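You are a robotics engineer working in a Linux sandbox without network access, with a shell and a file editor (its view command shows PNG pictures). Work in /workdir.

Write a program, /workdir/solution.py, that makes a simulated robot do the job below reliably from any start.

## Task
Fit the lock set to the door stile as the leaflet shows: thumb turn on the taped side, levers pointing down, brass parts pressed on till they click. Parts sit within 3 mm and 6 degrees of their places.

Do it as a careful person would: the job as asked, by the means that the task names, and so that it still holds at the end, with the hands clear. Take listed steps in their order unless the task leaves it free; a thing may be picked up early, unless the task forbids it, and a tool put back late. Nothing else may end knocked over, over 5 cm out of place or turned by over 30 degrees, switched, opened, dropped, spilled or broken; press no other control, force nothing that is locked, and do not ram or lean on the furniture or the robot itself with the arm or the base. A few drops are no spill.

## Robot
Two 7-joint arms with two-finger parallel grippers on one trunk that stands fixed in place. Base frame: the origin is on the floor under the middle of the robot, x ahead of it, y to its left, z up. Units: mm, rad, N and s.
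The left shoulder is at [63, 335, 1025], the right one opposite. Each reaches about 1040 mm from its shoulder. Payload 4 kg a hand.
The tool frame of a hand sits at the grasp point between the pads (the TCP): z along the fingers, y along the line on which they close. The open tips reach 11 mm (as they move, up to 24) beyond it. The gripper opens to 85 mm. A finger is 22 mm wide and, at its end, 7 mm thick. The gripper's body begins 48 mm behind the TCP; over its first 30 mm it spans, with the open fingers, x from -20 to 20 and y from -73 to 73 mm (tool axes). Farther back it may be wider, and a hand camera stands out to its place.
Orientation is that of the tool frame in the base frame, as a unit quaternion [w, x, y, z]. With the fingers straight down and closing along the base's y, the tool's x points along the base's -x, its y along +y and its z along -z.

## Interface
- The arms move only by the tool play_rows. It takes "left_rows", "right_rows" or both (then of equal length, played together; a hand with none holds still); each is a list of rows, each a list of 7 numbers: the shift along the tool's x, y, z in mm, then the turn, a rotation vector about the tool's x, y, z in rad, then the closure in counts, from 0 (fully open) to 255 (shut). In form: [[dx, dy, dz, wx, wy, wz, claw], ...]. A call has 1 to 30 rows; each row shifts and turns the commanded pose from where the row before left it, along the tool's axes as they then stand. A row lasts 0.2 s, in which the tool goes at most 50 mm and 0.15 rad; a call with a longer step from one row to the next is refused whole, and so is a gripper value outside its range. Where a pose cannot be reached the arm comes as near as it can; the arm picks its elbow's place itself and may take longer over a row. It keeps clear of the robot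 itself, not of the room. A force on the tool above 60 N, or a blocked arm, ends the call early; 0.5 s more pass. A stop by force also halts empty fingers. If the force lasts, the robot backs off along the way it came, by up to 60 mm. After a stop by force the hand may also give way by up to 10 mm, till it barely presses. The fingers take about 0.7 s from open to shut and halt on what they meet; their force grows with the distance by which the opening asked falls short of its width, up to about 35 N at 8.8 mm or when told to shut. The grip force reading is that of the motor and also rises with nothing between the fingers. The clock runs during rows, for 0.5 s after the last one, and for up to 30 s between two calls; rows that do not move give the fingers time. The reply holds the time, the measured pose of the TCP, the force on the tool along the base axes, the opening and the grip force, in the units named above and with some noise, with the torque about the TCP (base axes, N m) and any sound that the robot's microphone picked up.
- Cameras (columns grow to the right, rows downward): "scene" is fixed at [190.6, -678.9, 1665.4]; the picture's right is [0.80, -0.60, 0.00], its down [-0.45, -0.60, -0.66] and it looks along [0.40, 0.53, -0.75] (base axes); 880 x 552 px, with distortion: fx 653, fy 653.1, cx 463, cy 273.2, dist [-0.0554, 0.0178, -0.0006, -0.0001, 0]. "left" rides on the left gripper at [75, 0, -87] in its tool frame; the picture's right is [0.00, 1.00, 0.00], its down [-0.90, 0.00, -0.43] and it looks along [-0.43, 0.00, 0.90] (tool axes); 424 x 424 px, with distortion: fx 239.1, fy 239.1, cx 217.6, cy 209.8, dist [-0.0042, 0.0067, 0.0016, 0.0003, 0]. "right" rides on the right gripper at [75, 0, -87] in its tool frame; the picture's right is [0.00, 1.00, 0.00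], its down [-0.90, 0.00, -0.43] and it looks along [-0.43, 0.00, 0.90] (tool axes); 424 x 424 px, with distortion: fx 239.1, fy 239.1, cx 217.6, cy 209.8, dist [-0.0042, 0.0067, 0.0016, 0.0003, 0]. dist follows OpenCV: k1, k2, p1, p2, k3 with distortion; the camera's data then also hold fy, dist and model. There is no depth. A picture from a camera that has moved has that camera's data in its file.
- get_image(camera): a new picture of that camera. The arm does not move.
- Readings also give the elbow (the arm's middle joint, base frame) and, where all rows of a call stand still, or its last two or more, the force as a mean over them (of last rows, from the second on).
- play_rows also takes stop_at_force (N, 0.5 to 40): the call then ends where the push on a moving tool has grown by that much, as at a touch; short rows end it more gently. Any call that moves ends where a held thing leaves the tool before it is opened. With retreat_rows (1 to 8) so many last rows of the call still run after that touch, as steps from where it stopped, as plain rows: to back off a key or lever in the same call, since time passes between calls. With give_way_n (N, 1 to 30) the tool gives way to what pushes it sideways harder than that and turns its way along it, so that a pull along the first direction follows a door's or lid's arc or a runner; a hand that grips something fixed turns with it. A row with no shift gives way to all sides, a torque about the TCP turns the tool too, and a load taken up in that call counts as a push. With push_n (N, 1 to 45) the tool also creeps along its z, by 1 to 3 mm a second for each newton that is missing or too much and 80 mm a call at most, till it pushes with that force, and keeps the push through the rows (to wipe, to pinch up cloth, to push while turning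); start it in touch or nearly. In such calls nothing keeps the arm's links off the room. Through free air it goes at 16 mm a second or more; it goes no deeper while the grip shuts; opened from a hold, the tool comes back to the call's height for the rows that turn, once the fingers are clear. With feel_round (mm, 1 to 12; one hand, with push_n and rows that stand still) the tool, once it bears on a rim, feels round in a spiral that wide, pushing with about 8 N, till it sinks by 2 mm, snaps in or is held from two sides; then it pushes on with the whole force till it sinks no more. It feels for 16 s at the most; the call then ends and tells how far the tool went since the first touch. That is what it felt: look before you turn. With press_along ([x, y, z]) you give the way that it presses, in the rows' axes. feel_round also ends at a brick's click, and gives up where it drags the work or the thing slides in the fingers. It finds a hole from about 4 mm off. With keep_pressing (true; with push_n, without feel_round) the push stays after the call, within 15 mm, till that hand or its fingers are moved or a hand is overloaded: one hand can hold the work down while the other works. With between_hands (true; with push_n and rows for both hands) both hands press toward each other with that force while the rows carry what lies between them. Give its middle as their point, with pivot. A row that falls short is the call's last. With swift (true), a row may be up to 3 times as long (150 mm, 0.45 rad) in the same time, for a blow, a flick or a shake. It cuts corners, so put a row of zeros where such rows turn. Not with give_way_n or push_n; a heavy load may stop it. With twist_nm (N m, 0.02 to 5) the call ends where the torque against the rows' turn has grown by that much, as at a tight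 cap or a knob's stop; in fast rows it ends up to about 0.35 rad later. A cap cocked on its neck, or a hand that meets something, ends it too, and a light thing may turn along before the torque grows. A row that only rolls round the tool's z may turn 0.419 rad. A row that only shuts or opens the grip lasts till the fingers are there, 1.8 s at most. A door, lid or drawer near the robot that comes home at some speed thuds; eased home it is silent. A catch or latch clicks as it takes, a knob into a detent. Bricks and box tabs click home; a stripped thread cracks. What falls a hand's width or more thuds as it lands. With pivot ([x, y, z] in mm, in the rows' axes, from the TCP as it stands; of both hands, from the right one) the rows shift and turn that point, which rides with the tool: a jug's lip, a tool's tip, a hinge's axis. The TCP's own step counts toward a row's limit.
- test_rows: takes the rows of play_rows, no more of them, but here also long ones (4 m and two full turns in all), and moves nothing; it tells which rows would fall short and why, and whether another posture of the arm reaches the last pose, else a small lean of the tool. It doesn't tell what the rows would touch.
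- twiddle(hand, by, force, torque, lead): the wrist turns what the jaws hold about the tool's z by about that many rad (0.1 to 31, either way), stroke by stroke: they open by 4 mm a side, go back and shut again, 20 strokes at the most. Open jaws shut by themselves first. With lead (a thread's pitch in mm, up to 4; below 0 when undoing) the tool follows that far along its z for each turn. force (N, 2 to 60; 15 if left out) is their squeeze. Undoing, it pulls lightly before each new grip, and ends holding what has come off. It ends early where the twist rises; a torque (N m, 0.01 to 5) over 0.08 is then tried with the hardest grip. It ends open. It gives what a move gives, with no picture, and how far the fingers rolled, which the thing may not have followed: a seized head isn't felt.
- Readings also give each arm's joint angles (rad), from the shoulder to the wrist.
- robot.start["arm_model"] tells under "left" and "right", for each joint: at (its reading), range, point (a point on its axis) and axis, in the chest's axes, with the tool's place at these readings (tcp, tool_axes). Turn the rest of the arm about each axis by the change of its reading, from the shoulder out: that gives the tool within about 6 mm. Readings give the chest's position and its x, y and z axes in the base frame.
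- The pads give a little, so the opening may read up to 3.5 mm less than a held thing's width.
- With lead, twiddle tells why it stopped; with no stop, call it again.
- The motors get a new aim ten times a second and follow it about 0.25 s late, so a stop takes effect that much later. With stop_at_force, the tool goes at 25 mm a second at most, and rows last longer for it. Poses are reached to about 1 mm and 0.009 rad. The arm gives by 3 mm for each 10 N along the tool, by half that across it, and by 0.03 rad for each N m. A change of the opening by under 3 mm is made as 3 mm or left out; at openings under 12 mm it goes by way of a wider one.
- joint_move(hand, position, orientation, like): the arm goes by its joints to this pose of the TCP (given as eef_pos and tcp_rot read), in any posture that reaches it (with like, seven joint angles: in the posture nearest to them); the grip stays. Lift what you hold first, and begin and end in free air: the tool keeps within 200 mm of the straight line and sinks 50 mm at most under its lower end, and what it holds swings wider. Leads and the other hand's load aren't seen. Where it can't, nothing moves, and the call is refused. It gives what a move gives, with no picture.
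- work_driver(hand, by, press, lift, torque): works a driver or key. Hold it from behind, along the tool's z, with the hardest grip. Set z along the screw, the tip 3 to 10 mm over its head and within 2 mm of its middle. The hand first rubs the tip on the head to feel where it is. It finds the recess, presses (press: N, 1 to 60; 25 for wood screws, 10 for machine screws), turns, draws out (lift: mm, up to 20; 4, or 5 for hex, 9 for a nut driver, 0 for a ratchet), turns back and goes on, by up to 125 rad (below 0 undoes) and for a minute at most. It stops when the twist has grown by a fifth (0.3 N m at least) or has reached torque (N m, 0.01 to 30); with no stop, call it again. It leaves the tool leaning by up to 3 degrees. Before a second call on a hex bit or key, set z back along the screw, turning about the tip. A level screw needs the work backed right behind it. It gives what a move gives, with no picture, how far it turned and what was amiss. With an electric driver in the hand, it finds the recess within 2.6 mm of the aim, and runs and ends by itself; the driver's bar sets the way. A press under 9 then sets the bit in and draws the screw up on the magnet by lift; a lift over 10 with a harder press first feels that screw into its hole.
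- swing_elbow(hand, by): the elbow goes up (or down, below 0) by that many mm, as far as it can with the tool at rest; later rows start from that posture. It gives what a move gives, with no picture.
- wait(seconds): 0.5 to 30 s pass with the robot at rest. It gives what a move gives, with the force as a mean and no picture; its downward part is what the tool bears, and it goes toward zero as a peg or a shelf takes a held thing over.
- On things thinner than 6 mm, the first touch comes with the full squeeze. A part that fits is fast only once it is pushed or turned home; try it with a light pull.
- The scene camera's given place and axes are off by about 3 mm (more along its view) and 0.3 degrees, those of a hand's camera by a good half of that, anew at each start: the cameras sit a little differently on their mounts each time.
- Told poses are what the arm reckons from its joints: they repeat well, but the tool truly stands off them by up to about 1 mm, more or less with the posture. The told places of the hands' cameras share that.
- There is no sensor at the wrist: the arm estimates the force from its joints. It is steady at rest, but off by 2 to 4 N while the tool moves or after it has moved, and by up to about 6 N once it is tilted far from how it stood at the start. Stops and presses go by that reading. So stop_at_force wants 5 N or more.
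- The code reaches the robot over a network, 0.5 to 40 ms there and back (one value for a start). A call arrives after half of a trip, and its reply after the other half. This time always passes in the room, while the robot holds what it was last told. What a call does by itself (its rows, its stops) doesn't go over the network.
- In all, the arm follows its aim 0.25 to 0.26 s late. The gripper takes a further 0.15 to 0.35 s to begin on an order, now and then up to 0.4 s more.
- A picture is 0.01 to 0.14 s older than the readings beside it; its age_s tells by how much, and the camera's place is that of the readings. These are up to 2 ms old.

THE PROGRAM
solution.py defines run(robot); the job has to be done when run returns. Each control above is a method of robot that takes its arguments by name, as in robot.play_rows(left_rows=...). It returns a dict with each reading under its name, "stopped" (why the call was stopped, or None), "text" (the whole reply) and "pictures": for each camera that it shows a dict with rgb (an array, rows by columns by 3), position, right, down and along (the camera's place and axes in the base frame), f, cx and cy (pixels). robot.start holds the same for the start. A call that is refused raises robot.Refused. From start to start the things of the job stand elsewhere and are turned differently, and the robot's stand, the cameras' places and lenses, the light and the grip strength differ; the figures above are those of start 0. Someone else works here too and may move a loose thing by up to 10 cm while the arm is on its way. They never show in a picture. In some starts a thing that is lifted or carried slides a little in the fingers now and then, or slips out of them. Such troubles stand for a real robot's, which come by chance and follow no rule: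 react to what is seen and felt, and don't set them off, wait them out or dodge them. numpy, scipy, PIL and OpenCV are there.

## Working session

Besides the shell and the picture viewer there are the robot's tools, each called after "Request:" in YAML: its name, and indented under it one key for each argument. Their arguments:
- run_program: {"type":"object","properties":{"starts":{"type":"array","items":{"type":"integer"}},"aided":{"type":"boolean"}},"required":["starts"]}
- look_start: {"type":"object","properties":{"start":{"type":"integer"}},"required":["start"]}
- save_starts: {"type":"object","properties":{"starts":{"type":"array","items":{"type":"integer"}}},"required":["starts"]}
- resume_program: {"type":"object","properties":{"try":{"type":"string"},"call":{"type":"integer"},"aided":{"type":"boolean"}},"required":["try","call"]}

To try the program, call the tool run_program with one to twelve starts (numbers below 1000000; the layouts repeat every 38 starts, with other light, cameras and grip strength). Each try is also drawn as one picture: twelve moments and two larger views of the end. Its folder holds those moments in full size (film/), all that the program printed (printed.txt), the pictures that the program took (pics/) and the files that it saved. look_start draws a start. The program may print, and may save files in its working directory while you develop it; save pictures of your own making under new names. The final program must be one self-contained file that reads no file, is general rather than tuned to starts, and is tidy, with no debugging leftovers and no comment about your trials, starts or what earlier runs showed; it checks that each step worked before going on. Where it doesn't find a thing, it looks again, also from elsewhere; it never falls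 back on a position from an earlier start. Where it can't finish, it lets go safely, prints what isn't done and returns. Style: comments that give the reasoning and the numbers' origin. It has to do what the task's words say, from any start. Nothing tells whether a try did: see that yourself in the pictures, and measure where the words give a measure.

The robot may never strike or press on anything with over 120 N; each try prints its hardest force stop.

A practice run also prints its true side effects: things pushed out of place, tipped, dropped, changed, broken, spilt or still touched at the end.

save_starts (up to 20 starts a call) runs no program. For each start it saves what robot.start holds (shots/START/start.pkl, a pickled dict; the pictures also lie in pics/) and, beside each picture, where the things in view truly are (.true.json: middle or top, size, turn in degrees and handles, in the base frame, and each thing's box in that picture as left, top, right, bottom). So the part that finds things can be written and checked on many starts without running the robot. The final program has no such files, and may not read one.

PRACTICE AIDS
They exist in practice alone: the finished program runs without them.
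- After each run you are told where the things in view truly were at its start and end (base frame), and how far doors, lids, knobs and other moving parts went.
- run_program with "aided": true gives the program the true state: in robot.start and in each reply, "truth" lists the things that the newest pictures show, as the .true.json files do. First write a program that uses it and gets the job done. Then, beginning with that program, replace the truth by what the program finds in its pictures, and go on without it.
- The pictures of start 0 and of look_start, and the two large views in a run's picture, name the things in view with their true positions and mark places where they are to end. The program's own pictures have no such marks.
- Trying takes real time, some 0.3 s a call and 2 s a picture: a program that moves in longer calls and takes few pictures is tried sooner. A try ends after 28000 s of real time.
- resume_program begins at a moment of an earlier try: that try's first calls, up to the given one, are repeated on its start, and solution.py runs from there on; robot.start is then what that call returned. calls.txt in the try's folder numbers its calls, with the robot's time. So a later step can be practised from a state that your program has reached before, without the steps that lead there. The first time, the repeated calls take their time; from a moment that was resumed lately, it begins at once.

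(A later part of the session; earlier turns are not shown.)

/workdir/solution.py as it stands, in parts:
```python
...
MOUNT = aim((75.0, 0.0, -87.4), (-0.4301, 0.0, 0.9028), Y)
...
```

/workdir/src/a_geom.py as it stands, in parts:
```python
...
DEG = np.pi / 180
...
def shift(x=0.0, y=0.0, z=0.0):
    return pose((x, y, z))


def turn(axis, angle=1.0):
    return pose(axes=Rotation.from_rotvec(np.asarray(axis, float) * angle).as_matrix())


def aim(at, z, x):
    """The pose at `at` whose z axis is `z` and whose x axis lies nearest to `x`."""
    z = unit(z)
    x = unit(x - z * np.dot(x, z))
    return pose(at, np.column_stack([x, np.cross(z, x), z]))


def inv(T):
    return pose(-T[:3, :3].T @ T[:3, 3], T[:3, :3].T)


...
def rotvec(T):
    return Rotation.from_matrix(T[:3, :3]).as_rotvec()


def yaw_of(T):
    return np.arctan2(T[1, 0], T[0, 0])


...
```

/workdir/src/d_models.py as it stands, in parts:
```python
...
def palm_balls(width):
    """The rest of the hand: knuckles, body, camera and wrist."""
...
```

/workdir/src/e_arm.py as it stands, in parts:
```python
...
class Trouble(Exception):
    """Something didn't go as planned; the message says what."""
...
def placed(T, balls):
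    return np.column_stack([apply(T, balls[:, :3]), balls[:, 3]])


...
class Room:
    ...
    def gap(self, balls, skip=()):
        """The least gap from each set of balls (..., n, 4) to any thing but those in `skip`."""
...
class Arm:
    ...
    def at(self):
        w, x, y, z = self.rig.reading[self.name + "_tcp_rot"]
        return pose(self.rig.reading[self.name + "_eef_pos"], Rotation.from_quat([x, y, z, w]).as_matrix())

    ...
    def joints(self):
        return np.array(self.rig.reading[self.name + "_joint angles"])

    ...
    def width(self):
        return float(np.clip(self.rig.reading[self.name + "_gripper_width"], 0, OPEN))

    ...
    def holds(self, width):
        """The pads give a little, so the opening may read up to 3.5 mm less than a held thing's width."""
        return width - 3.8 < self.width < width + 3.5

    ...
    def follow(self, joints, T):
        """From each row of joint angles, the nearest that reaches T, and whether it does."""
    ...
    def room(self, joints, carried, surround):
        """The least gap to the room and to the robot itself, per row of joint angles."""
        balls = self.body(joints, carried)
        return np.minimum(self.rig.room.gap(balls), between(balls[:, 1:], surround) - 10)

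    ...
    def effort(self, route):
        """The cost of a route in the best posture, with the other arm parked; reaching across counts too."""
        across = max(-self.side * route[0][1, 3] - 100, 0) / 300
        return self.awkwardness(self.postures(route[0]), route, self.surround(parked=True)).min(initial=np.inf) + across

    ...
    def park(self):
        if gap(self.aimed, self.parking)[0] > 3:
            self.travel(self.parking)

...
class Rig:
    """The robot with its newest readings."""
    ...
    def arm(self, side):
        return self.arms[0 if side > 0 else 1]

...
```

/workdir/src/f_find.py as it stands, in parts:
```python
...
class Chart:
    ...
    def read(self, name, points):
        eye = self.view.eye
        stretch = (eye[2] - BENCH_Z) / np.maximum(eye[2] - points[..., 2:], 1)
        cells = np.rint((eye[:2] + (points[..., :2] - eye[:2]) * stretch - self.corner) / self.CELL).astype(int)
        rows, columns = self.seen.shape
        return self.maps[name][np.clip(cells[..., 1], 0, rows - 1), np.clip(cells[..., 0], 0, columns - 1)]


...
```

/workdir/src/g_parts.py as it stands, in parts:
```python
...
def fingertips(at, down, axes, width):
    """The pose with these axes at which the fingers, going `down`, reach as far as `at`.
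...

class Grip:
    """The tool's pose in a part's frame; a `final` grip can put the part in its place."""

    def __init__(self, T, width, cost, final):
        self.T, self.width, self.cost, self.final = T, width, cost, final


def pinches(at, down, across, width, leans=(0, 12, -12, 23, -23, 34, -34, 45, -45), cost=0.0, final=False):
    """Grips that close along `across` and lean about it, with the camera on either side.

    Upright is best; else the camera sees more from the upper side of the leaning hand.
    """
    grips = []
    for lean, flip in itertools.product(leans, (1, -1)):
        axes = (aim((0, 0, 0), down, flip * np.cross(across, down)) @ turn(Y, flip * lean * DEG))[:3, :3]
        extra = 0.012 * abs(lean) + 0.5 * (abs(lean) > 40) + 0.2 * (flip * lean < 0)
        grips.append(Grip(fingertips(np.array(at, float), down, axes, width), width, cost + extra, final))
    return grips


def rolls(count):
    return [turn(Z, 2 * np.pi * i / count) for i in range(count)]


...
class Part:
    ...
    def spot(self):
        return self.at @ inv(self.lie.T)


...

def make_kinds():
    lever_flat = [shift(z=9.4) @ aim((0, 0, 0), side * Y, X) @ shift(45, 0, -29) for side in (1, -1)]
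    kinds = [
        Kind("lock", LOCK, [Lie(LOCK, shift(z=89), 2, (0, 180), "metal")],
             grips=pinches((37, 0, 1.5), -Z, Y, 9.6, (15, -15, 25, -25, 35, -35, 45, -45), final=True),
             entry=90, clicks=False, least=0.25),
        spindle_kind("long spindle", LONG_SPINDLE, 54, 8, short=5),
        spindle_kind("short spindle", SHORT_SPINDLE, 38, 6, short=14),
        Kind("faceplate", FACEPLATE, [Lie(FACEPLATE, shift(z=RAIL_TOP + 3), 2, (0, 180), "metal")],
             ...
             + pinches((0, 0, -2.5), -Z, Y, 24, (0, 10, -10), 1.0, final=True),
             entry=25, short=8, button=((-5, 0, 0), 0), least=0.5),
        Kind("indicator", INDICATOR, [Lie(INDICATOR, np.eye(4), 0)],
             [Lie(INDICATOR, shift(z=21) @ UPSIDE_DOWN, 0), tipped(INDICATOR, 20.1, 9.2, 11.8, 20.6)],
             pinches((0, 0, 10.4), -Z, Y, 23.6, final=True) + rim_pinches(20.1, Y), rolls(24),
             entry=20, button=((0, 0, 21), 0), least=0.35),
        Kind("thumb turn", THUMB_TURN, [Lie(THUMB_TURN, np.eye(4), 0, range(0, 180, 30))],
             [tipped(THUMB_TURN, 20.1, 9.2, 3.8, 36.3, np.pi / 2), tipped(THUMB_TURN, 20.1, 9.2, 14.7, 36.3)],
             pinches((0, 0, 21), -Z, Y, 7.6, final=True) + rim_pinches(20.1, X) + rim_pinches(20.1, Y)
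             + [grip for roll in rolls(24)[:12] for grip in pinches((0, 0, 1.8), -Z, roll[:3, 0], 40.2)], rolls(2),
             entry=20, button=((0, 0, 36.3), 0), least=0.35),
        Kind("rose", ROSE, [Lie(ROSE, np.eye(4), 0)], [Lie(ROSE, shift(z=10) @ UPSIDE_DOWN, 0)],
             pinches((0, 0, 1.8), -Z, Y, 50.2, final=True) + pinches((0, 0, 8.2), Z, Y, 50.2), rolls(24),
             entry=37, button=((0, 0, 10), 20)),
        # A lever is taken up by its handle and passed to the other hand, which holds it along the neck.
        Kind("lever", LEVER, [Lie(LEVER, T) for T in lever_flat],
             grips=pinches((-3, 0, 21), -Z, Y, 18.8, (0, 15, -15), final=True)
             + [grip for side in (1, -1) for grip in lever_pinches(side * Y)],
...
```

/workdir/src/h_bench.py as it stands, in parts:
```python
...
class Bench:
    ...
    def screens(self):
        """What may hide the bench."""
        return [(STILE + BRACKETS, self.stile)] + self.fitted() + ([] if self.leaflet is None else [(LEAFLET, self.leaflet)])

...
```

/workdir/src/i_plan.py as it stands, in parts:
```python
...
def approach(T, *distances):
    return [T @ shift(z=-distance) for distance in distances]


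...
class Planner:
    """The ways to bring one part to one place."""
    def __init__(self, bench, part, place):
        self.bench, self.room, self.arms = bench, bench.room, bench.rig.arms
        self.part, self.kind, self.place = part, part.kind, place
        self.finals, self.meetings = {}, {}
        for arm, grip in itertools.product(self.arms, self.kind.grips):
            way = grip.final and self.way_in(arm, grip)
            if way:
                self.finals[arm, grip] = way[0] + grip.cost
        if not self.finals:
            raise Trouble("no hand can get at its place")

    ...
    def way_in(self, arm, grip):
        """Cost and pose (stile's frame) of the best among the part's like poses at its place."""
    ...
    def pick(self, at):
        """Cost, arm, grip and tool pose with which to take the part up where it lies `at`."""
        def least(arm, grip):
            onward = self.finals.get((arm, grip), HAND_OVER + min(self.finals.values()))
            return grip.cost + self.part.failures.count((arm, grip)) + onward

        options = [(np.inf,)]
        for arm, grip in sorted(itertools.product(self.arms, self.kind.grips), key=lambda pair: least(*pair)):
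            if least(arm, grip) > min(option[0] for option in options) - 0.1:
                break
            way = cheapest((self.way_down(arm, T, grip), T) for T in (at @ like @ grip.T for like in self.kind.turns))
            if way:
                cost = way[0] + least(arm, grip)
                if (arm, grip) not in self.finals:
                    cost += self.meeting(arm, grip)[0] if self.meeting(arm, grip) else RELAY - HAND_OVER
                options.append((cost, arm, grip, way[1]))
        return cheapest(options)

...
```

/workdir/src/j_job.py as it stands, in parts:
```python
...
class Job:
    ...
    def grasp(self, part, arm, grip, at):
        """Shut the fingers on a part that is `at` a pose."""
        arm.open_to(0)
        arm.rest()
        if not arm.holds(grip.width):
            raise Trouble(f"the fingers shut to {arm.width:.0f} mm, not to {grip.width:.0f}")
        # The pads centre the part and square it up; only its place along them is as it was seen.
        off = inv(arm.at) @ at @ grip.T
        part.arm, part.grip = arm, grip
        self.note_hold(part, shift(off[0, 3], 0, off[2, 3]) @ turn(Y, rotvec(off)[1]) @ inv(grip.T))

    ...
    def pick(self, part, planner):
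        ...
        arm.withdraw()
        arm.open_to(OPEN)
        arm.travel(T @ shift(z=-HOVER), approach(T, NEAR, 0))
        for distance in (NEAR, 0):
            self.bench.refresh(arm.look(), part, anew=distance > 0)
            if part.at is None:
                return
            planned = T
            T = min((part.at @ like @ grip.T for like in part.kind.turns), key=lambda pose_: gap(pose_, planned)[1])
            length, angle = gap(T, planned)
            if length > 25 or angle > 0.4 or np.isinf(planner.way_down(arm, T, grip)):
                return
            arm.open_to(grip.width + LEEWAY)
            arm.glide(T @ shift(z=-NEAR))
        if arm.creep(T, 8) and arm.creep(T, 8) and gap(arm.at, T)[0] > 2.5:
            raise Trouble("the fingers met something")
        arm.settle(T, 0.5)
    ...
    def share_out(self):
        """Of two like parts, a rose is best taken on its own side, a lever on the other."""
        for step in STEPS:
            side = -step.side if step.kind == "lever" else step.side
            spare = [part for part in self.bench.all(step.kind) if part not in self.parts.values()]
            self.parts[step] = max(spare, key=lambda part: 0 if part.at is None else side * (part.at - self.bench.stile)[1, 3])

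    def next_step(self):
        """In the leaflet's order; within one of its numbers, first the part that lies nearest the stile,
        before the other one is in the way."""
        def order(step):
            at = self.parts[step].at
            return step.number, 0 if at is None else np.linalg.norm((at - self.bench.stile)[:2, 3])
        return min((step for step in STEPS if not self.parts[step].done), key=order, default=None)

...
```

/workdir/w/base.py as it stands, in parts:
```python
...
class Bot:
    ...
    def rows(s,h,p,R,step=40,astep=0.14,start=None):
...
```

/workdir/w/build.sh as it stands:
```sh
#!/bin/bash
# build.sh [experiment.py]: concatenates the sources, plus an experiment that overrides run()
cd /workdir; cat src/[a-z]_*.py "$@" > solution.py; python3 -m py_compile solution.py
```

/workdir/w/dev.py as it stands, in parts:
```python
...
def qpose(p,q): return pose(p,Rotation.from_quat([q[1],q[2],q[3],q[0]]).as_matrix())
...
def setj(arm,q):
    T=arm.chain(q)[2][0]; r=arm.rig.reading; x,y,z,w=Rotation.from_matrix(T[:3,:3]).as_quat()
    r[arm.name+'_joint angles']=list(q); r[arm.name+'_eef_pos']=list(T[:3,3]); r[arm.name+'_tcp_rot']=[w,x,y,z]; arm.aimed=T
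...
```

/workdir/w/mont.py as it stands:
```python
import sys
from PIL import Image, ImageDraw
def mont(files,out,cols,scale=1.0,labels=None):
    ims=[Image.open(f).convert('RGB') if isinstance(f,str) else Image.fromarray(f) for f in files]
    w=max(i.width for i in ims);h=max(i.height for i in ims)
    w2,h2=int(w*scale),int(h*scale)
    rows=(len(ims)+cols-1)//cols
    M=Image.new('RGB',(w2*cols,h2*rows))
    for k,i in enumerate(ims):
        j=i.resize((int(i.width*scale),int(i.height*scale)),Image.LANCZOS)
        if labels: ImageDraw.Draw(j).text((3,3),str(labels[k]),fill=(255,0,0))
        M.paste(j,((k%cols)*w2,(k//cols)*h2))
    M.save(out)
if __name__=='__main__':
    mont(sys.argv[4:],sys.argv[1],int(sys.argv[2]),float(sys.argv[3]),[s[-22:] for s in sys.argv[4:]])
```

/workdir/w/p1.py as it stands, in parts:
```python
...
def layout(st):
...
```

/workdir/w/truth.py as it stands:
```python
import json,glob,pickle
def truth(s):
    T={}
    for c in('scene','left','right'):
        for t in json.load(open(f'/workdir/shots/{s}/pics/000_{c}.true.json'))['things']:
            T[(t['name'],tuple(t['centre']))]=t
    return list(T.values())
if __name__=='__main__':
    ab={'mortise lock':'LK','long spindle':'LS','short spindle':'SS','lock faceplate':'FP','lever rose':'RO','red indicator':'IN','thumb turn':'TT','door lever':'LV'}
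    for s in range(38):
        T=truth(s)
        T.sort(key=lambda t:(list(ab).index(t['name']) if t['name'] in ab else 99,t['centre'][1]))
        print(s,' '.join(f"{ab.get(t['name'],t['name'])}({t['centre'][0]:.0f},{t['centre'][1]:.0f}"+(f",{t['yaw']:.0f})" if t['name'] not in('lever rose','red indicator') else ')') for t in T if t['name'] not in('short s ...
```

```bash
cd /workdir/w && cat > p2.py <<'EOF'
from p1 import *
job=layout(5); b=job.bench; job.share_out(); step=STEPS[5]; part=job.parts[step]; pl=Planner(b,part,step.place)
print(b.leaflet[:3,3],yaw_of(b.leaflet)/DEG); R=b.rig.arms[1]; res=[]
for w,z in((40.2,1.8),(7.6,21)):
 for yaw in range(0,360,5):
  for lean in range(-55,56,5):
   for tilt in ((0,) if w>10 else (0,-10,10,-20,20)):
    if w<10 and abs((yaw+34+90)%180-90)>15: continue
    T=shift(806,-55,740)@turn(Z,yaw*DEG)@shift(z=z)@turn(X,tilt*DEG)@fingertips(np.zeros(3),-Z,(aim((0,0,0),-Z,X)@turn(Y,lean*DEG))[:3,:3],w)
    g=[b.room.gap(placed(t,palm_balls(w+12))) for t in approach(T,0,20,45,80,120)]
    if min(g)>-3:
        e=R.effort(approach(T,120,45,0))
        if np.isfinite(e): res.append((min(g),w,yaw,lean,tilt,np.argmin(g),e,*T[:3,2]))
res.sort(reverse=True)
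for w in(40.2,7.6): print(np.array([r for r in res if r[1]==w][:14]))
EOF
python3 p2.py
```

```text
[ 796.62 -315.28  739.69] 0.039981620744171956
[[  1.93  40.2   35.    45.     0.     0.     0.     0.58   0.41  -0.71]
 [  1.93  40.2  215.   -45.     0.     0.     0.     0.58   0.41  -0.71]
 [  1.63  40.2   35.    55.     0.     0.     0.     0.67   0.47  -0.57]
 [  1.06  40.2   35.    50.     0.     0.     0.     0.63   0.44  -0.64]
 [  1.06  40.2  215.   -50.     0.     0.     0.     0.63   0.44  -0.64]
 [  0.27  40.2  215.   -40.     0.     0.     0.     0.53   0.37  -0.77]
 [  0.27  40.2   35.    40.     0.     0.     0.     0.53   0.37  -0.77]
 [  0.21  40.2  210.   -50.     0.     0.     0.     0.66   0.38  -0.64]
 [  0.21  40.2   30.    50.     0.     0.     0.     0.66   0.38  -0.64]
 [ -0.17  40.2  220.   -50.     0.     0.     0.     0.59   0.49  -0.64]
 [ -0.17  40.2   40.    50.     0.     0.     0.     0.59   0.49  -0.64]
 [ -0.33  40.2   40.    55.     0.     0.     0.     0.63   0.53  -0.57]
 [ -0.8   40.2  210.   -45.     0.     0.     0.     0.61   0.35  -0.71]
 [ -0.8   40.2   30.    45.     0.     0.     0.     0.61   0.35  -0.71]]
[[ 20.88   7.6  335.    10.    20.     0.     0.     0.3    0.23  -0.93]
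 [ 17.7    7.6  340.    15.    20.     2.     0.     0.36   0.22  -0.91]
 [ 17.36   7.6  160.    -5.   -20.     0.     0.     0.2    0.29  -0.94]
 [ 16.98   7.6  340.    10.    20.     0.     0.     0.28   0.26  -0.93]
 [ 15.62   7.6  335.    15.    20.     0.     0.     0.37   0.19  -0.91]
 [ 15.28   7.6  330.     5.    20.     0.     0.     0.25   0.25  -0.94]
 [ 15.18   7.6  320.     0.    20.     0.     0.     0.22   0.26  -0.94]
 [ 15.17   7.6  155.     0.   -20.     0.     0.36   0.14   0.31  -0.94]
 [ 14.47   7.6  330.    10.    20.     0.     0.     0.32   0.2   -0.93]
 [ 14.44   7.6  325.     5.    20.     0.     0.     0.27   0.23  -0.94]
 [ 11.45   7.6  315.    -5.    20.     0.     0.     0.18   0.3   -0.94]
 [ 10.2    7.6  315.     0.    20.     0.     0.     0.24   0.24  -0.94]
 [ 10.01   7.6  335.     5.    20.     0.     0.     0.22   0.27  -0.94]
 [  9.37   7.6  155.    -5.   -20.     0.     0.     0.22   0.27  -0.94]]
```

```bash
cd /workdir && python3 - <<'EOF'
p='src/g_parts.py'; s=open(p).read()
old=s[s.index('class Grip:'):s.index('def pinches(')]
new='''class Grip:
    """The tool's pose T in a part's frame; a `final` grip can put the part in its place.

    `reach` is its pose at the part on the bench; it differs if the part swings square in the fingers.
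    """

    def __init__(self, T, width, cost, final, reach=None):
        self.T, self.width, self.cost, self.final = T, width, cost, final
        self.reach = T if reach is None else reach


'''
s=s.replace(old,new)
s=s.replace('''def make_kinds():''','''def blade_pinches():
    """Grips on the thumb turn's blade.  In a tight corner the hand comes 20 degrees askew; the
    blade then rises by 4 mm as it tips square."""
    grips = pinches((0, 0, 21), -Z, Y, 7.6, final=True)
    return grips + [Grip(grip.T, grip.width, grip.cost + 2.5, True, shift(z=32) @ turn(X, a * DEG) @ shift(z=-28) @ grip.T)
                    for grip in grips for a in (20, -20)]


def make_kinds():''')
s=s.replace("             pinches((0, 0, 21), -Z, Y, 7.6, final=True) + rim","             blade_pinches() + rim")
s=s.replace("rolls(24)[:12]","rolls(12)[:6]")
open(p,'w').write(s)
p='src/i_plan.py'; s=open(p).read()
s=s.replace("for T in (at @ like @ grip.T for like in self.kind.turns))","for T in (at @ like @ grip.reach for like in self.kind.turns))")
s=s.replace('''        for arm, grip in itertools.product(self.arms, self.kind.grips):
            way = grip.final and self.way_in(arm, grip)
''','''        for arm, grip in itertools.product(self.arms, self.kind.grips):
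            way = grip.final and self.way_in(arm, grip)
''')
open(p,'w').write(s)
p='src/j_job.py'; s=open(p).read()
s=s.replace("T = min((part.at @ like @ grip.T for like","T = min((part.at @ like @ grip.reach for like")
s=s.replace("        if not arm.holds(grip.width):\n            raise Trouble(f\"the fingers shut","        if not arm.holds(grip.width) and (grip.reach is grip.T or arm.width < grip.width):\n            raise Trouble(f\"the fingers shut")
open(p,'w').write(s)
EOF
cat > w/log.py <<'EOF'


# ======== development logging (never part of the final program) ========
import time as _time, pickle as _pickle, traceback as _tb, builtins as _b
np.set_printoptions(precision=1, suppress=True, linewidth=200)
_LOG = open("log.txt", "w"); _S = {"n": 0, "depth": 0, "rig": None, "pics": [], "job": None}
def L(*a):
    r = _S["rig"]
    _b.print("%4d %5.0f %s" % (_S["n"], r.reading["time"] if r else 0, " " * _S["depth"]) + " ".join(str(x) for x in a), file=_LOG, flush=True)
def print(*a):
    L("PRINT", *a); _b.print("[%d]" % _S["n"], *a)
def _d(D): return "%s %s" % (D[:3, 3], rotvec(D) / DEG)
def _wrap(cls, name, before=None, after=None):
    f = getattr(cls, name)
    def g(*a, **k):
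        if before: L(name, before(*a, **k))
        _S["depth"] += 1
        try: r = f(*a, **k)
        finally: _S["depth"] -= 1
        if after: L(name, "->", after(r, *a, **k))
        return r
    setattr(cls, name, g)
_order = Rig.order
def _order2(self, arm, control, **a):
    _S["rig"] = self; _S["n"] += 1
    try: return _order(self, arm, control, **a)
    except self.robot.Refused as e: _S["n"] -= 1; L("REFUSED", str(e)[:150]); raise
    finally:
        r = self.reading
        if r.get("heard") or (r.get("stopped") and "as was asked" not in r["stopped"]): L("#", arm.name, control, r.get("heard"), r.get("stopped"))
        if "feel_round" in a: L("#", [l for l in r["text"].split("\n") if not l.startswith(("left_", "right_", "chest", "time", "stops so"))])
Rig.order = _order2
_picture = Rig.picture
def _picture2(self, c):
    _S["rig"] = self; _S["n"] += 1; r = self.robot.get_image(camera=c); _S["truth"] = r.get("truth"); return r["pictures"][c]
Rig.picture = _picture2
_view = Arm.view
def _view2(self, p):
    v = _view(self, p); job = _S["job"]; v.n = len(_S["pics"])
    _S["pics"].append(dict(n=_S["n"], arm=self.name, frame=v.frame, tool=v.screens[0][1], width=self.width, stile=job.bench.stile, truth=_S.get("truth"),
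        parts=[(q.kind.name, q.at, q.held if q.arm is self else None, q.place) for q in job.bench.parts]))
    _pickle.dump(_S["pics"], open("views.pkl", "wb")); return v
Arm.view = _view2
def _truth(part):
    t = [q for q in (_S.get("truth") or []) if isinstance(q, dict) and q.get("name", "").endswith(part.kind.name)]
    return [(q["centre"], q["yaw"], q["tilt"]) for q in t]
def _grip(p): return "%s w%.0f #%d" % (p.arm.name, p.grip.width, p.kind.grips.index(p.grip)) if p.arm else "-"
_wrap(Job, "do", lambda s, st: "======== " + st.title + " cpu %.0f" % _time.process_time())
_wrap(Bench, "survey", None, lambda r, s: "%s leaflet %s " % (_d(s.stile), None if s.leaflet is None else s.leaflet[:2, 3]) + " ".join("%s%s" % (p.kind.name, None if p.at is None else p.spot[:2, 3]) for p in s.parts))
_wrap(Bench, "find", lambda s, p: p.last, lambda r, s, p: (p.spot[:2, 3], (p.kind.lies + p.kind.falls).index(p.lie), _truth(p)))
_wrap(Bench, "refresh", None, lambda r, s, v, p, anew: ("pic%d" % v.n, None if p.at is None else (p.spot[:3, 3], round(yaw_of(p.spot) / DEG)), _truth(p)))
_sighting = Bench.sighting
def _sighting2(self, kind, lie, chart, spot, twins):
    r = _sighting(self, kind, lie, chart, spot, twins)
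    if r[1] > 0.2 or _S["depth"] > 2: L("sight", kind.name, (kind.lies + kind.falls).index(lie), r[0][:2, 3], "%.2f" % r[1])
    return r
Bench.sighting = _sighting2
_wrap(Planner, "pick", None, lambda r, s, at: r and "%.1f %s #%d z%s" % (r[0], r[1].name, s.kind.grips.index(r[2]), r[3][:3, 2]))
_wrap(Job, "pick", lambda s, p, pl: "", lambda r, s, p, pl: _grip(p))
_wrap(Job, "grasp", None, lambda r, s, p, arm, g, at: "width %.1f F%s off %s" % (arm.width, arm.force, _d(p.held @ g.T)))
_wrap(Job, "regard", None, lambda v, s, p: "pic%d w%.1f off %s %s" % (v.n, p.arm.width, _d(p.held @ p.grip.T), _S.get("fits")))
_wrap(Job, "stile_in", None, lambda r, s, v: "pic%d %s %s" % (v[-1].n, _d(r), _S["fits"][-1]))
_wrap(Job, "sits", None, lambda r, s, p, v: "pic%d %s %s %s" % (v.n, r if r is None else round(r, 1), _S["fits"][-1], _truth(p)))
for _n in ("hand_over", "set_down", "back_up", "secure", "recover"): _wrap(Job, _n, lambda *a: "")
def _ins(s, p, st, goal): _S["goal"] = (s, p, goal); return _grip(p)
_wrap(Job, "insert", _ins)
def _state(arm):
    s, p, goal = _S.get("goal") or (None, None, None)
    if p is None or p.arm is not arm: return "%s at %s F%s w%.1f" % (arm.name, arm.at[:3, 3], arm.force - arm.idle_force, arm.width)
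    G = _S["stile"] @ goal
    return "%s F%s w%.1f" % (_d(inv(G) @ arm.at @ p.held), (arm.force - arm.idle_force) @ G[:3, :3], arm.width)
_si = Job.stile_in
def _si2(s, v): _S["stile"] = _si(s, v); return _S["stile"]
Job.stile_in = _si2
_S["stile"] = np.eye(4)
_wrap(Arm, "creep", None, lambda r, arm, *a: "%s %s" % (r, _state(arm)))
_wrap(Arm, "press", None, lambda r, arm, way, f, **k: "%s %s %s" % (f, k or "", _state(arm)))
_wrap(Arm, "relax", None, lambda r, arm, way: _state(arm))
_wrap(Arm, "tare", None, lambda r, arm: "%s %s" % (arm.idle_force, _state(arm)))
_wrap(Arm, "travel", None, lambda r, arm, T, then=(): "%s %s q%s" % (arm.name, T[:3, 3].round(), arm.joints))
_fit = fit
def fit(*a, **k):
    r = _fit(*a, **k); _S["fits"] = (_S.get("fits") or [])[-1:] + [round(r[1], 2)]; return r
_init = Job.__init__
def _init2(self, robot): _S["job"] = self; _init(self, robot); _S["rig"] = self.rig
Job.__init__ = _init2
_run = run
def run(robot):
    try: _run(robot)
    except Exception: L(_tb.format_exc()); _b.print(_tb.format_exc()[-600:])
    _b.print("time", _S["rig"].reading["time"], "calls", _S["n"], "cpu %.0f" % _time.process_time())
EOF
cd w && python3 p1.py 5 30 && cd .. && w/build.sh w/log.py
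```

```text
5 [620.   0.]  lock:l1.0 shor:r0.9 long:r1.3 face:r0.6 indi:l0.7 thum:r6.4 Lros:l0.9 Rros:r0.7 Rlev:l5.9 Llev:r5.8 t12
30 [570. -50.]  lock:l1.0 long:r0.9 shor:r0.9 face:r0.3 indi:l0.7 thum:r16.4>r0.4 Rros:r0.7 Lros:l0.7 Rlev:l5.8 Llev:r8.0 t12
```

```bash
cd /workdir/w && cat > mock.py <<'EOF'
# kinematic mock: whole job without vision, to catch planning errors
import p1, dev, sys, time
from dev import *
class Mock(Fake):
    def bind(s,job): s.job=job; s.rig=job.rig; s.cmd={a.name:a.at for a in s.rig.arms}; s.t=0; s.n=0; s.low=1e9; s.want=None
    def out(s,heard=None): r=s.rig.reading; r['stopped']=None; r['heard']=heard; r['time']=s.t; s.n+=1; return r
    def put(s,arm,q):
        a=arm.aimed; setj(arm,q); arm.aimed=a
    def play_rows(s,left_rows=None,right_rows=None,**o):
        arm=s.rig.arms[0 if left_rows else 1]; rows=left_rows or right_rows
        for r in rows:
            assert np.linalg.norm(r[:3])<=50 and np.linalg.norm(r[3:6])<=.15
            s.cmd[arm.name]=T=s.cmd[arm.name]@shift(*r[:3])@turn(r[3:6])
            q,ok=arm.follow(arm.joints[None],T)
            if not ok[0]: print('   !! row falls short',arm.name,T[:3,3],q[0])
            s.put(arm,q[0]); s.t+=.2
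        s.t+=.5; w=85*(1-rows[-1][6]/255)
        if rows[-1][6]==255: w=s.want.get(arm.name,0) if s.want else 0
        s.rig.reading[arm.name+'_gripper_width']=w
        return s.out('snap' if 'push_n' in o and o['push_n']>19 else None)
    def joint_move(s,hand,position,orientation,like):
        arm=s.rig.arms[hand=='right']; s.t+=3*np.abs(arm.joints-like).max()+.5; s.put(arm,np.array(like)); s.cmd[hand]=qpose(position,orientation); return s.out()
    def get_image(s,camera):
        arm=s.rig.arms[camera=='right']; C=arm.at@MOUNT; p=dict(s.start0['pictures'][camera]); p.update(position=C[:3,3],right=C[:3,0],along=C[:3,2]); return {'pictures':{camera:p}}
dev.fit=lambda m,T,*a,**k:(T,.6); dev.scan=lambda m,T,*a,**k:T
Bench.refresh=lambda *a,**k:None
_g=Job.grasp
def g(s,part,arm,grip,at): s.rig.robot.want[arm.name]=grip.width; _g(s,part,arm,grip,at)
Job.grasp=g
_l=Job.let_go
def l(s,arm,w): s.rig.robot.want[arm.name]=0; _l(s,arm,w)
Job.let_go=l
p1.Fake=Mock
for st in map(int,sys.argv[1:]):
    t=time.time(); job=p1.layout(st); r=job.rig.robot; r.start0=dict(r.start); r.bind(job); r.want={}
    for a in job.rig.arms: r.put(a,a.joints); a.aimed=a.haven=a.at; r.cmd[a.name]=a.at
    job.share_out()
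    try:
        while job.next_step():
            s=job.next_step()
            if job.parts[s].at is None: job.bench.fix(job.parts[s],s.place); job.parts[s].done=True; continue
            job.do(s)
        for a in job.rig.arms: a.park()
    except Trouble as e: print('STOP',e)
    print(st,'sim %.0f calls %d cpu %.0f'%(r.t,r.n,time.time()-t),flush=True)
EOF
time python3 mock.py 0 3
```

```text
0 sim 732 calls 436 cpu 17
3 sim 767 calls 471 cpu 23
real	0m40.745s
user	0m40.818s
sys	0m0.410s
```

Request:
run_program:
  starts: [0,1,3,5]
  aided: true

```text
start 0: the program ran to its end; ended at 445 s after 245 calls; force stops 0; side effects: none; picture: runs/019_start0/film.png
truly, at the start (base frame, mm): mortise lock middle [538.0, 296.0, 799.0], turned -54.0 degrees; long spindle middle [635.0, -457.0, 764.0], turned -99.0 degrees; short spindle middle [576.0, -448.0, 763.0], turned -99.0 degrees; lock faceplate middle [694.0, -467.0, 761.0], turned -9.0 degrees; lever rose middle [681.0, -224.0, 745.0], turned -168.0 degrees; lever rose middle [693.0, -304.0, 745.0], turned -77.0 degrees; red indicator middle [774.0, 208.0, 750.0], turned -22.0 degrees; thumb turn middle [490.0, -188.0, 758.0], turned 99.0 degrees; door lever middle [712.0, 39.0, 749.0], turned 145.0 degrees; door lever middle [542.0, -317.0, 749.0], turned 162.0 degrees
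truly, at the end (base frame, mm): mortise lock middle [445.0, 331.0, 750.0], turned -54.0 degrees; long spindle middle [635.0, -457.0, 764.0], turned -99.0 degrees; short spindle middle [576.0, -448.0, 763.0], turned -99.0 degrees; lock faceplate middle [694.0, -467.0, 761.0], turned -9.0 degrees; lever rose middle [681.0, -224.0, 745.0], turned -168.0 degrees; lever rose middle [693.0, -304.0, 745.0], turned -77.0 degrees; thumb turn middle [490.0, -188.0, 758.0], turned 99.0 degrees; door lever middle [712.0, 39.0, 749.0], turned 145.0 degrees; door lever middle [542.0, -317.0, 749.0], turned 162.0 degrees; lock holder middle [539.0, 295.0, 760.0], turned -53.0 degrees
[42] lock: it slipped out of the fingers
[78] lock: it wasn't found
[111] lock: it wasn't found
[144] lock: it wasn't found
[177] lock: it wasn't found
[210] lock: it wasn't found
[243] lock: it wasn't found
[243] Stopped: it couldn't be fitted
[245] Not done: lock, long spindle, short spindle, faceplate, indicator, thumb turn, right rose, left rose, right lever, left lever
time 445.4 calls 245 cpu 110

start 1: the program ran to its end; ended at 318 s after 133 calls; force stops 1, the hardest at 60 N; side effects: ls pin is still touched; picture: runs/019_start1/film.png
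truly, at the start (base frame, mm): mortise lock middle [760.0, 331.0, 799.0], turned -72.0 degrees; long spindle middle [690.0, -265.0, 764.0], turned -94.0 degrees; short spindle middle [630.0, -261.0, 763.0], turned -94.0 degrees; lock faceplate middle [749.0, -269.0, 761.0], turned -4.0 degrees; lever rose middle [641.0, -59.0, 745.0], turned 177.0 degrees; lever rose middle [769.0, 165.0, 745.0], turned -150.0 degrees; red indicator middle [495.0, 409.0, 750.0], turned -170.0 degrees; thumb turn middle [545.0, -201.0, 758.0], turned 6.0 degrees; door lever middle [651.0, 198.0, 749.0], turned -143.0 degrees; door lever middle [534.0, -115.0, 749.0], turned -173.0 degrees
truly, at the end (base frame, mm): mortise lock middle [670.0, 50.0, 887.0], turned -90.0 degrees; long spindle middle [690.0, -265.0, 764.0], turned -94.0 degrees; short spindle middle [384.0, -392.0, 1097.0], turned -31.0 degrees; lock faceplate middle [749.0, -269.0, 761.0], turned -4.0 degrees; lever rose middle [641.0, -59.0, 745.0], turned 177.0 degrees; lever rose middle [769.0, 165.0, 745.0], turned -150.0 degrees; red indicator middle [495.0, 409.0, 750.0], turned -170.0 degrees; thumb turn middle [545.0, -201.0, 758.0], turned 6.0 degrees; door lever middle [651.0, 198.0, 749.0], turned -143.0 degrees; door lever middle [534.0, -115.0, 749.0], turned -173.0 degrees
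[95] short spindle: it doesn't go in
[125] short spindle: it doesn't go in
[127] short spindle: the right arm can't reach [711. -91. 870.]
[128] short spindle: the right arm can't reach [711. -91. 870.]
[129] short spindle: the right arm can't reach [711. -91. 870.]
[130] short spindle: the right arm can't reach [711. -91. 870.]
[131] short spindle: the right arm can't reach [711. -91. 870.]
[132] Stopped: it couldn't be fitted
[133] Not done: long spindle, short spindle, faceplate, indicator, thumb turn, right rose, left rose, right lever, left lever
time 318.4 calls 133 cpu 24

start 3: the program ran to its end; ended at 1409 s after 910 calls; force stops 0; side effects: none; picture: runs/019_start3/film.png
truly, at the start (base frame, mm): mortise lock middle [607.0, 121.0, 799.0], turned -53.0 degrees; long spindle middle [553.0, -702.0, 764.0], turned -53.0 degrees; short spindle middle [506.0, -738.0, 763.0], turned -53.0 degrees; lock faceplate middle [601.0, -666.0, 761.0], turned 37.0 degrees; lever rose middle [570.0, -443.0, 745.0], turned -134.0 degrees; lever rose middle [367.0, -375.0, 745.0], turned -72.0 degrees; red indicator middle [531.0, -228.0, 750.0], turned -169.0 degrees; thumb turn middle [347.0, -645.0, 758.0], turned -118.0 degrees; door lever middle [513.0, -137.0, 749.0], turned 170.0 degrees; door lever middle [374.0, -511.0, 749.0], turned 149.0 degrees; lock holder middle [607.0, 121.0, 760.0], turned -53.0 degrees
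truly, at the end (base frame, mm): mortise lock middle [520.0, -300.0, 887.0], turned -90.0 degrees; lock faceplate middle [520.0, -300.0, 919.0], turned -90.0 degrees; lever rose middle [481.0, -327.0, 863.0], turned 0.0 degrees; lever rose middle [481.0, -273.0, 863.0], turned -180.0 degrees; red indicator middle [559.0, -267.0, 863.0], turned 0.0 degrees; thumb turn middle [559.0, -341.0, 863.0], turned 180.0 degrees; door lever middle [481.0, -361.0, 818.0], turned 173.0 degrees; door lever middle [481.0, -239.0, 818.0], turned -178.0 degrees
[29] lock: it slipped out of the fingers
[228] short spindle: the fingers shut to 0 mm, not to 6
[561] left rose: the left arm finds no clear way to [ 321. -367.  875.]
[564] left rose: the left arm finds no clear way to [ 321. -367.  875.]
[694] right lever: it slipped out of the fingers
[828] left lever: it slipped out of the fingers
[908] The lock set is fitted.
time 1409.1 calls 908 cpu 96

start 5: the program ran to its end; ended at 384 s after 123 calls; force stops 0; side effects: ls lock is still touched; picture: runs/019_start5/film.png
truly, at the start (base frame, mm): mortise lock middle [694.0, 383.0, 799.0], turned -57.0 degrees; long spindle middle [647.0, -396.0, 764.0], turned -109.0 degrees; short spindle middle [590.0, -376.0, 763.0], turned -109.0 degrees; lock faceplate middle [703.0, -415.0, 761.0], turned -19.0 degrees; lever rose middle [441.0, 56.0, 745.0], turned -131.0 degrees; lever rose middle [595.0, 84.0, 745.0], turned 12.0 degrees; red indicator middle [473.0, 189.0, 750.0], turned -153.0 degrees; thumb turn middle [806.0, -55.0, 758.0], turned -34.0 degrees; door lever middle [664.0, 214.0, 749.0], turned -147.0 degrees; door lever middle [630.0, -229.0, 749.0], turned 148.0 degrees
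truly, at the end (base frame, mm): mortise lock middle [416.0, 410.0, 1083.0], turned 119.0 degrees; long spindle middle [647.0, -396.0, 764.0], turned -109.0 degrees; short spindle middle [590.0, -376.0, 763.0], turned -109.0 degrees; lock faceplate middle [703.0, -415.0, 761.0], turned -19.0 degrees; lever rose middle [441.0, 56.0, 745.0], turned -131.0 degrees; lever rose middle [595.0, 84.0, 745.0], turned 12.0 degrees; red indicator middle [473.0, 189.0, 750.0], turned -153.0 degrees; thumb turn middle [806.0, -55.0, 758.0], turned -34.0 degrees; door lever middle [664.0, 214.0, 749.0], turned -147.0 degrees; door lever middle [630.0, -229.0, 749.0], turned 148.0 degrees
[56] lock: it doesn't go in
[86] lock: it doesn't go in
[116] lock: it doesn't go in
[118] lock: the left arm can't reach [ 660.    0. 1089.]
[119] lock: the left arm can't reach [ 660.    0. 1089.]
[120] lock: the left arm can't reach [ 660.    0. 1089.]
[121] lock: the left arm can't reach [ 660.    0. 1089.]
[122] Stopped: it couldn't be fitted
[123] Not done: lock, long spindle, short spindle, faceplate, indicator, thumb turn, right rose, left rose, right lever, left lever
time 384.1 calls 123 cpu 21
```

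```bash
cd /workdir/w && (timeout 560 python3 mock.py $(seq 1 18) > p1a.txt 2>&1 & timeout 560 python3 mock.py $(seq 19 37) > p1b.txt 2>&1; wait); cat p1a.txt p1b.txt | tr '\n' ';'
```

```text
1 sim 697 calls 451 cpu 13;2 sim 721 calls 446 cpu 12;3 sim 767 calls 471 cpu 20;4 sim 738 calls 438 cpu 13;5 sim 736 calls 444 cpu 14;right rose: the right arm finds no clear way to [733.  29. 865.];right rose: the right arm finds no clear way to [ 626. -239.  864.];6 sim 756 calls 438 cpu 22;7 sim 730 calls 452 cpu 14;8 sim 709 calls 441 cpu 14;9 sim 739 calls 457 cpu 16;right rose: the right arm finds no clear way to [595. 112. 876.];right rose: the right arm finds no clear way to [595. 112. 876.];right rose: the right arm finds no clear way to [595. 112. 876.];10 sim 804 calls 461 cpu 22;11 sim 786 calls 465 cpu 17;12 sim 781 calls 471 cpu 16;13 sim 698 calls 437 cpu 15;14 sim 727 calls 459 cpu 18;15 sim 740 calls 457 cpu 28;16 sim 789 calls 465 cpu 24;17 sim 688 calls 455 cpu 21;right rose: the right arm finds no clear way to [ 531. -238.  864.];18 sim 719 calls 460 cpu 27;right rose: the right arm finds no clear way to [482. 176. 849.];right rose: the right arm finds no clear way to [482. 176. 849.];right rose: the right arm finds no clear way to [482. 176. 849.];right rose: the right arm finds no clear way to [482. 176. 849.];right rose: the right arm finds no clear way to [482. 176. 849.];right rose: the right arm finds no clear way to [482. 176. 849.];right rose: the right arm finds no clear way to [482. 176. 849.];STOP it couldn't be fitted;19 sim 427 calls 255 cpu 25;20 sim 772 calls 456 cpu 13;21 sim 735 calls 458 cpu 13;22 sim 716 calls 430 cpu 13;23 sim 750 calls 461 cpu 13;24 sim 762 calls 439 cpu 13;25 sim 762 calls 463 cpu 16;26 sim 748 calls 447 cpu 14;27 sim 794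 calls 457 cpu 17;28 sim 702 calls 442 cpu 14;29 sim 795 calls 463 cpu 17;30 sim 748 calls 478 cpu 15;31 sim 766 calls 460 cpu 16;right rose: the right arm finds no clear way to [576. -88. 871.];32 sim 736 calls 450 cpu 22;33 sim 708 calls 439 cpu 23;34 sim 794 calls 460 cpu 23;35 sim 707 calls 434 cpu 30;36 sim 803 calls 465 cpu 26;37 sim 680 calls 437 cpu 21;
```

```bash
cd /workdir/runs && cut -c1-220 019_start0/log.txt | sed -n 1,45p | grep -v "sight"; echo; cut -c1-200 019_start1/log.txt | grep -v sight | sed -n 1,75p
```

```text
   1     9  travel -> left [ 633.  178. 1157.] q[ 0.2  0.5  0.   0.8 -0.2  1.5  0.6]
   4    16  travel -> right [ 632. -371. 1158.] q[-0.4  0.6 -0.5  0.8  0.   1.6  0.8]
   8    33  travel -> left [ 500.   18. 1056.] q[ 0.5  0.5 -0.   1.3 -0.2  1.3  1.1]
  11    40  travel -> left [ 380.  390. 1150.] q[ 1.5 -0.2  1.4  1.5  0.2  1.6  2.6]
  12    43  travel -> right [ 498. -219. 1058.] q[-0.5  0.4 -0.8  1.5  0.   1.3  1.3]
  15    51  travel -> left [ 761.   66. 1042.] q[ 0.6  0.9  0.8  0.8 -0.8  1.2  0.8]
  18    59  travel -> left [ 380.  390. 1150.] q[ 1.5 -0.2  1.5  1.5  0.2  1.6  2.6]
  19    61  travel -> right [ 737. -288. 1040.] q[-0.3  0.7 -0.5  1.  -0.   1.1  0.8]

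   1     9  travel -> left [ 574.  383. 1135.] q[ 2.  -0.7  1.5  1.4  0.5  1.3  0.5]
   4    16  travel -> right [ 639. -222. 1155.] q[ 0.1  0.5  0.   0.8 -0.2  1.6  0.7]
   7    17 survey -> [672.5  49.5 921.7] [ 0. -0.  0.] leaflet [ 873.  -239.4] lock[762.2 328.9] long spindle[ 691.3 -263.9] short spindle[ 631.9 -260. ] faceplate[ 751.3 -267.1] indicator[497.5 406.4
   7    17 do ======== lock cpu 18
   7    17  pick 
   7    17   pick -> 1.0 left #11 z[ 0.5  0.2 -0.8]
   8    38   travel -> right [ 380. -390. 1150.] q[-1.4  0.2 -1.5  1.5  0.2  1.6  2.5]
  10    43   travel -> left [725. 317. 955.] q[ 0.7  0.8  1.   1.6 -0.8  0.6  0.2]
  12    44   refresh -> ('pic4', (array([762.3, 330.4, 740.8]), 18), [([760.0, 331.0, 799.0], -72.0, 0)])
  16    48   refresh -> ('pic5', (array([762.4, 330.5, 740.1]), 18), [([760.0, 331.0, 799.0], -72.0, 0)])
  18    53   creep -> False left at [791.  339.6 856.8] F[ 0.5 -0.8  1.4] w21.4
  24    58   grasp -> width 10.1 F[0.4 1.  1. ] off [-0.5  0.  -0.2] [ 0. -0.  0.]
  28    63   regard -> pic6 w10.1 off [-0.5  0.  -0.4] [ 0.1 -1.8 -0.1] [0.78, 0.8]
  28    63  pick -> left w10 #11
  28    63  insert left w10 #11
  29    65   travel -> left [ 703.   49. 1092.] q[ 1.   0.7  1.   1.2 -0.4  0.9 -0.2]
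  32    67   regard -> pic7 w10.1 off [-0.4  0.  -0.4] [ 0.1 -1.9 -0.1] [0.81, 0.87]
  32    67   stile_in -> pic7 [672.5  49.5 921.7] [ 0. -0.  0.] 0.0
  35    69   regard -> pic8 w10.1 off [-0.7  0.1 -0.4] [ 0.4 -0.7 -0.3] [0.63, 0.57]
  35    69   stile_in -> pic8 [672.1  49.  922.5] [ 0.  -0.  -0.1] 0.83
  37    71   tare -> [-0.4 -0.5 -3.9] [ 0.1 -0.1 90.1] [-0.  -0.2  0.1] F[0. 0. 0.] w10.1
  38    73   creep -> True [ 0.4 -0.2 74.2] [-0.  -0.   0.1] F[-1.9 -0.6  1.8] w10.1
  39    74   creep -> True [ 0.6 -0.2 74.4] [-0.1 -0.   0.1] F[-0.5 -0.1  1.5] w10.1
  40    82    # left play_rows None stopped in row 4 (left hand): it sank and bears again, or is held from two sides; the commanded pose is now the measured one
  40    82    # ["left joints allow a turn about the tool's z of: [4.189, -3.316]", 'the left tool went since the first touch: [-0.8, 0.8, -76.8]', 'stopped in row 4 (left hand): it sank and bears aga
  40    82   press -> 8 {'feel_round': 3} [-1.   0.6 -2.1] [0.2 0.7 0.7] F[ 0.7 -0.1  5.8] w10.1
  41    82   creep -> False [-1.   0.6 -2.1] [0.1 0.7 0.6] F[-0.8  0.2  5.8] w10.1
  42    84   press -> 8  [-1.   0.6 -2.1] [0.2 0.7 0.7] F[-0.9  0.2  3.4] w10.1
  43    85   relax -> [-0.8  0.4 -1.3] [0.2 0.5 0.7] F[-0.6 -0.   1.7] w10.1
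  45    89  secure 
  48    92    stile_in -> pic9 [673.1  48.8 921.4] [ 0.  -0.   0.1] 0.59
  48    92   sits -> pic9 -2.5 0.71 [([670.0, 50.0, 887.0], -90.0, 0)]
  48    92 do ======== short spindle cpu 20
  48    92  pick 
  48    92   pick -> 0.9 right #0 z[-0.  -0.5 -0.9]
  49   101   travel -> left [ 380.  390. 1150.] q[ 1.5 -0.2  1.4  1.5  0.2  1.6  2.6]
  50   115   travel -> right [ 639. -159.  886.] q[ 0.5  1.1  0.   0.8  0.4  1.6 -2.2]
  52   116   refresh -> ('pic10', (array([ 630.8, -262. ,  740.2]), 86), [([630.0, -261.0, 763.0], -94.0, 0)])
  56   121   refresh -> ('pic11', (array([ 630.4, -261.9,  740.5]), 87), [([630.0, -261.0, 763.0], -94.0, 0)])
  58   126   creep -> False right at [ 632.6 -221.3  781.6] F[-0.9  0.1  0.3] w18.3
  65   132   grasp -> width 5.9 F[-0.9  0.2  1. ] off [-0.5  0.   0.1] [0.  0.3 0. ]
  69   136   regard -> pic12 w5.9 off [-10.7  -0.   -9.4] [-0.2 11.4  0.1] [0.59, 0.68]
  69   136  pick -> right w6 #0
  69   136  insert right w6 #0
  70   148   travel -> right [ 712. -106.  878.] q[ 0.2  1.  -0.   0.8 -0.3  1.3  1.5]
  73   150   regard -> pic13 w5.9 off [-10.5   0.   -9.3] [-0.2 10.6  0.1] [0.79, 0.8]
  73   150   stile_in -> pic13 [670.7  49.6 920. ] [ 0.1 -0.  -0.1] 0.64
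  76   152   regard -> pic14 w5.9 off [-10.1   0.1  -9.3] [-0.2  9.8 -0.1] [0.84, 0.79]
  76   152   stile_in -> pic14 [670.7  49.4 920. ] [ 0.2 -0.1 -0.1] 0.61
  86   161   tare -> [1.5 0.6 0.3] [-0.1 -0.3 71.8] [-0.   0.2 -0.2] F[0. 0. 0.] w5.9
  87   163   creep -> True [-0.4 -0.8 68. ] [-0.1  0.4 -0.2] F[0.7 2.2 1.4] w5.9
  88   164   creep -> True [ 0.2 -0.7 67.8] [-0.1  0.1 -0.1] F[0.7 0.8 1.4] w5.9
  89   172    # right play_rows None stopped in row 4 (right hand): it sank and bears again, or is held from two sides; the commanded pose is now the measured one
  89   172    # ["right joints allow a turn about the tool's z of: [4.712, -1.92]", 'the right tool went since the first touch: [-2.0, 6.6, 3.5]', 'stopped in row 4 (right hand): it sank and bears aga
  89   172   press -> 8 {'feel_round': 3} [ 3.4  0.5 61.2] [-0.7  1.3  1.7] F[0.5 1.  1.4] w5.9
  90   174   creep -> True [ 3.9 -0.5 59.9] [-0.7  1.1  1.6] F[ 0.8  1.4 -0. ] w5.9
  91   177   creep -> True [ 2.  -0.5 19.1] [-0.8  1.5  1.6] F[0.8 2.1 2. ] w5.9
  92   178   creep -> True [ 2.2 -0.9 19.1] [-0.9  1.5  1.4] F[0.5 2.2 2.1] w5.9
  93   195    # ["right joints allow a turn about the tool's z of: [4.538, -1.92]", 'the right tool went since the first touch: [2.9, 0.2, 1.4]']
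  93   195   press -> 8 {'feel_round': 3} [ 3.2 -3.5 19. ] [-0.8  1.6  0.9] F[2.2 1.6 7.3] w5.9
  94   196   creep -> True [ 2.7 -2.3 19. ] [-1.1  1.8  1.3] F[-0.4  0.4  2.4] w5.9
  95   214    # ["right joints allow a turn about the tool's z of: [4.538, -1.92]", 'the right tool went since the first touch: [2.8, 0.0, 0.3]']
  95   214   press -> 8 {'feel_round': 3} [ 2.8 -4.7 19.1] [-0.8  1.5  0.7] F[2.2 3.  6.9] w5.9
  95   214  PRINT short spindle: it doesn't go in
  95   214  recover 
  97   217  insert right w6 #0
  98   218   travel -> right [ 711. -106.  878.] q[ 0.1  1.  -0.1  0.8 -0.2  1.2  1.4]
 101   219   regard -> pic15 w5.9 off [-26.6   0.  -15.9] [-0.2 25.   0.3] [0.03, 0.11]
 101   219   stile_in -> pic15 [670.5  49.3 920.2] [ 0.1 -0.1 -0.1] 0.59
 104   221   regard -> pic16 w5.9 off [-27.    0.  -15.6] [-0.1 25.1  0.9] [0.26, 0.27]
 104   221   stile_in -> pic16 [670.7  49.3 922.4] [ 0.1 -0.  -0.1] 0.62
 114   231   tare -> [-0.1  0.4  0.1] [ 0.2 -0.4 72.3] [ 0.2 -0.2  0. ] F[0. 0. 0.] w5.9
 115   234   creep -> True [ 0.1 -0.2 28.9] [0.1 0.1 0.2] F[1.8 0.3 1.2] w5.9
 116   235   creep -> True [ 0.1 -0.1 28.7] [-0.3  0.5  0.4] F[1.4 0.4 1.3] w5.9
 117   240    # right play_rows None stopped in row 4 (right hand): the force on the tool passed its limit at 60 N (the readings are from after the stop); the commanded pose is now the measured one
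```

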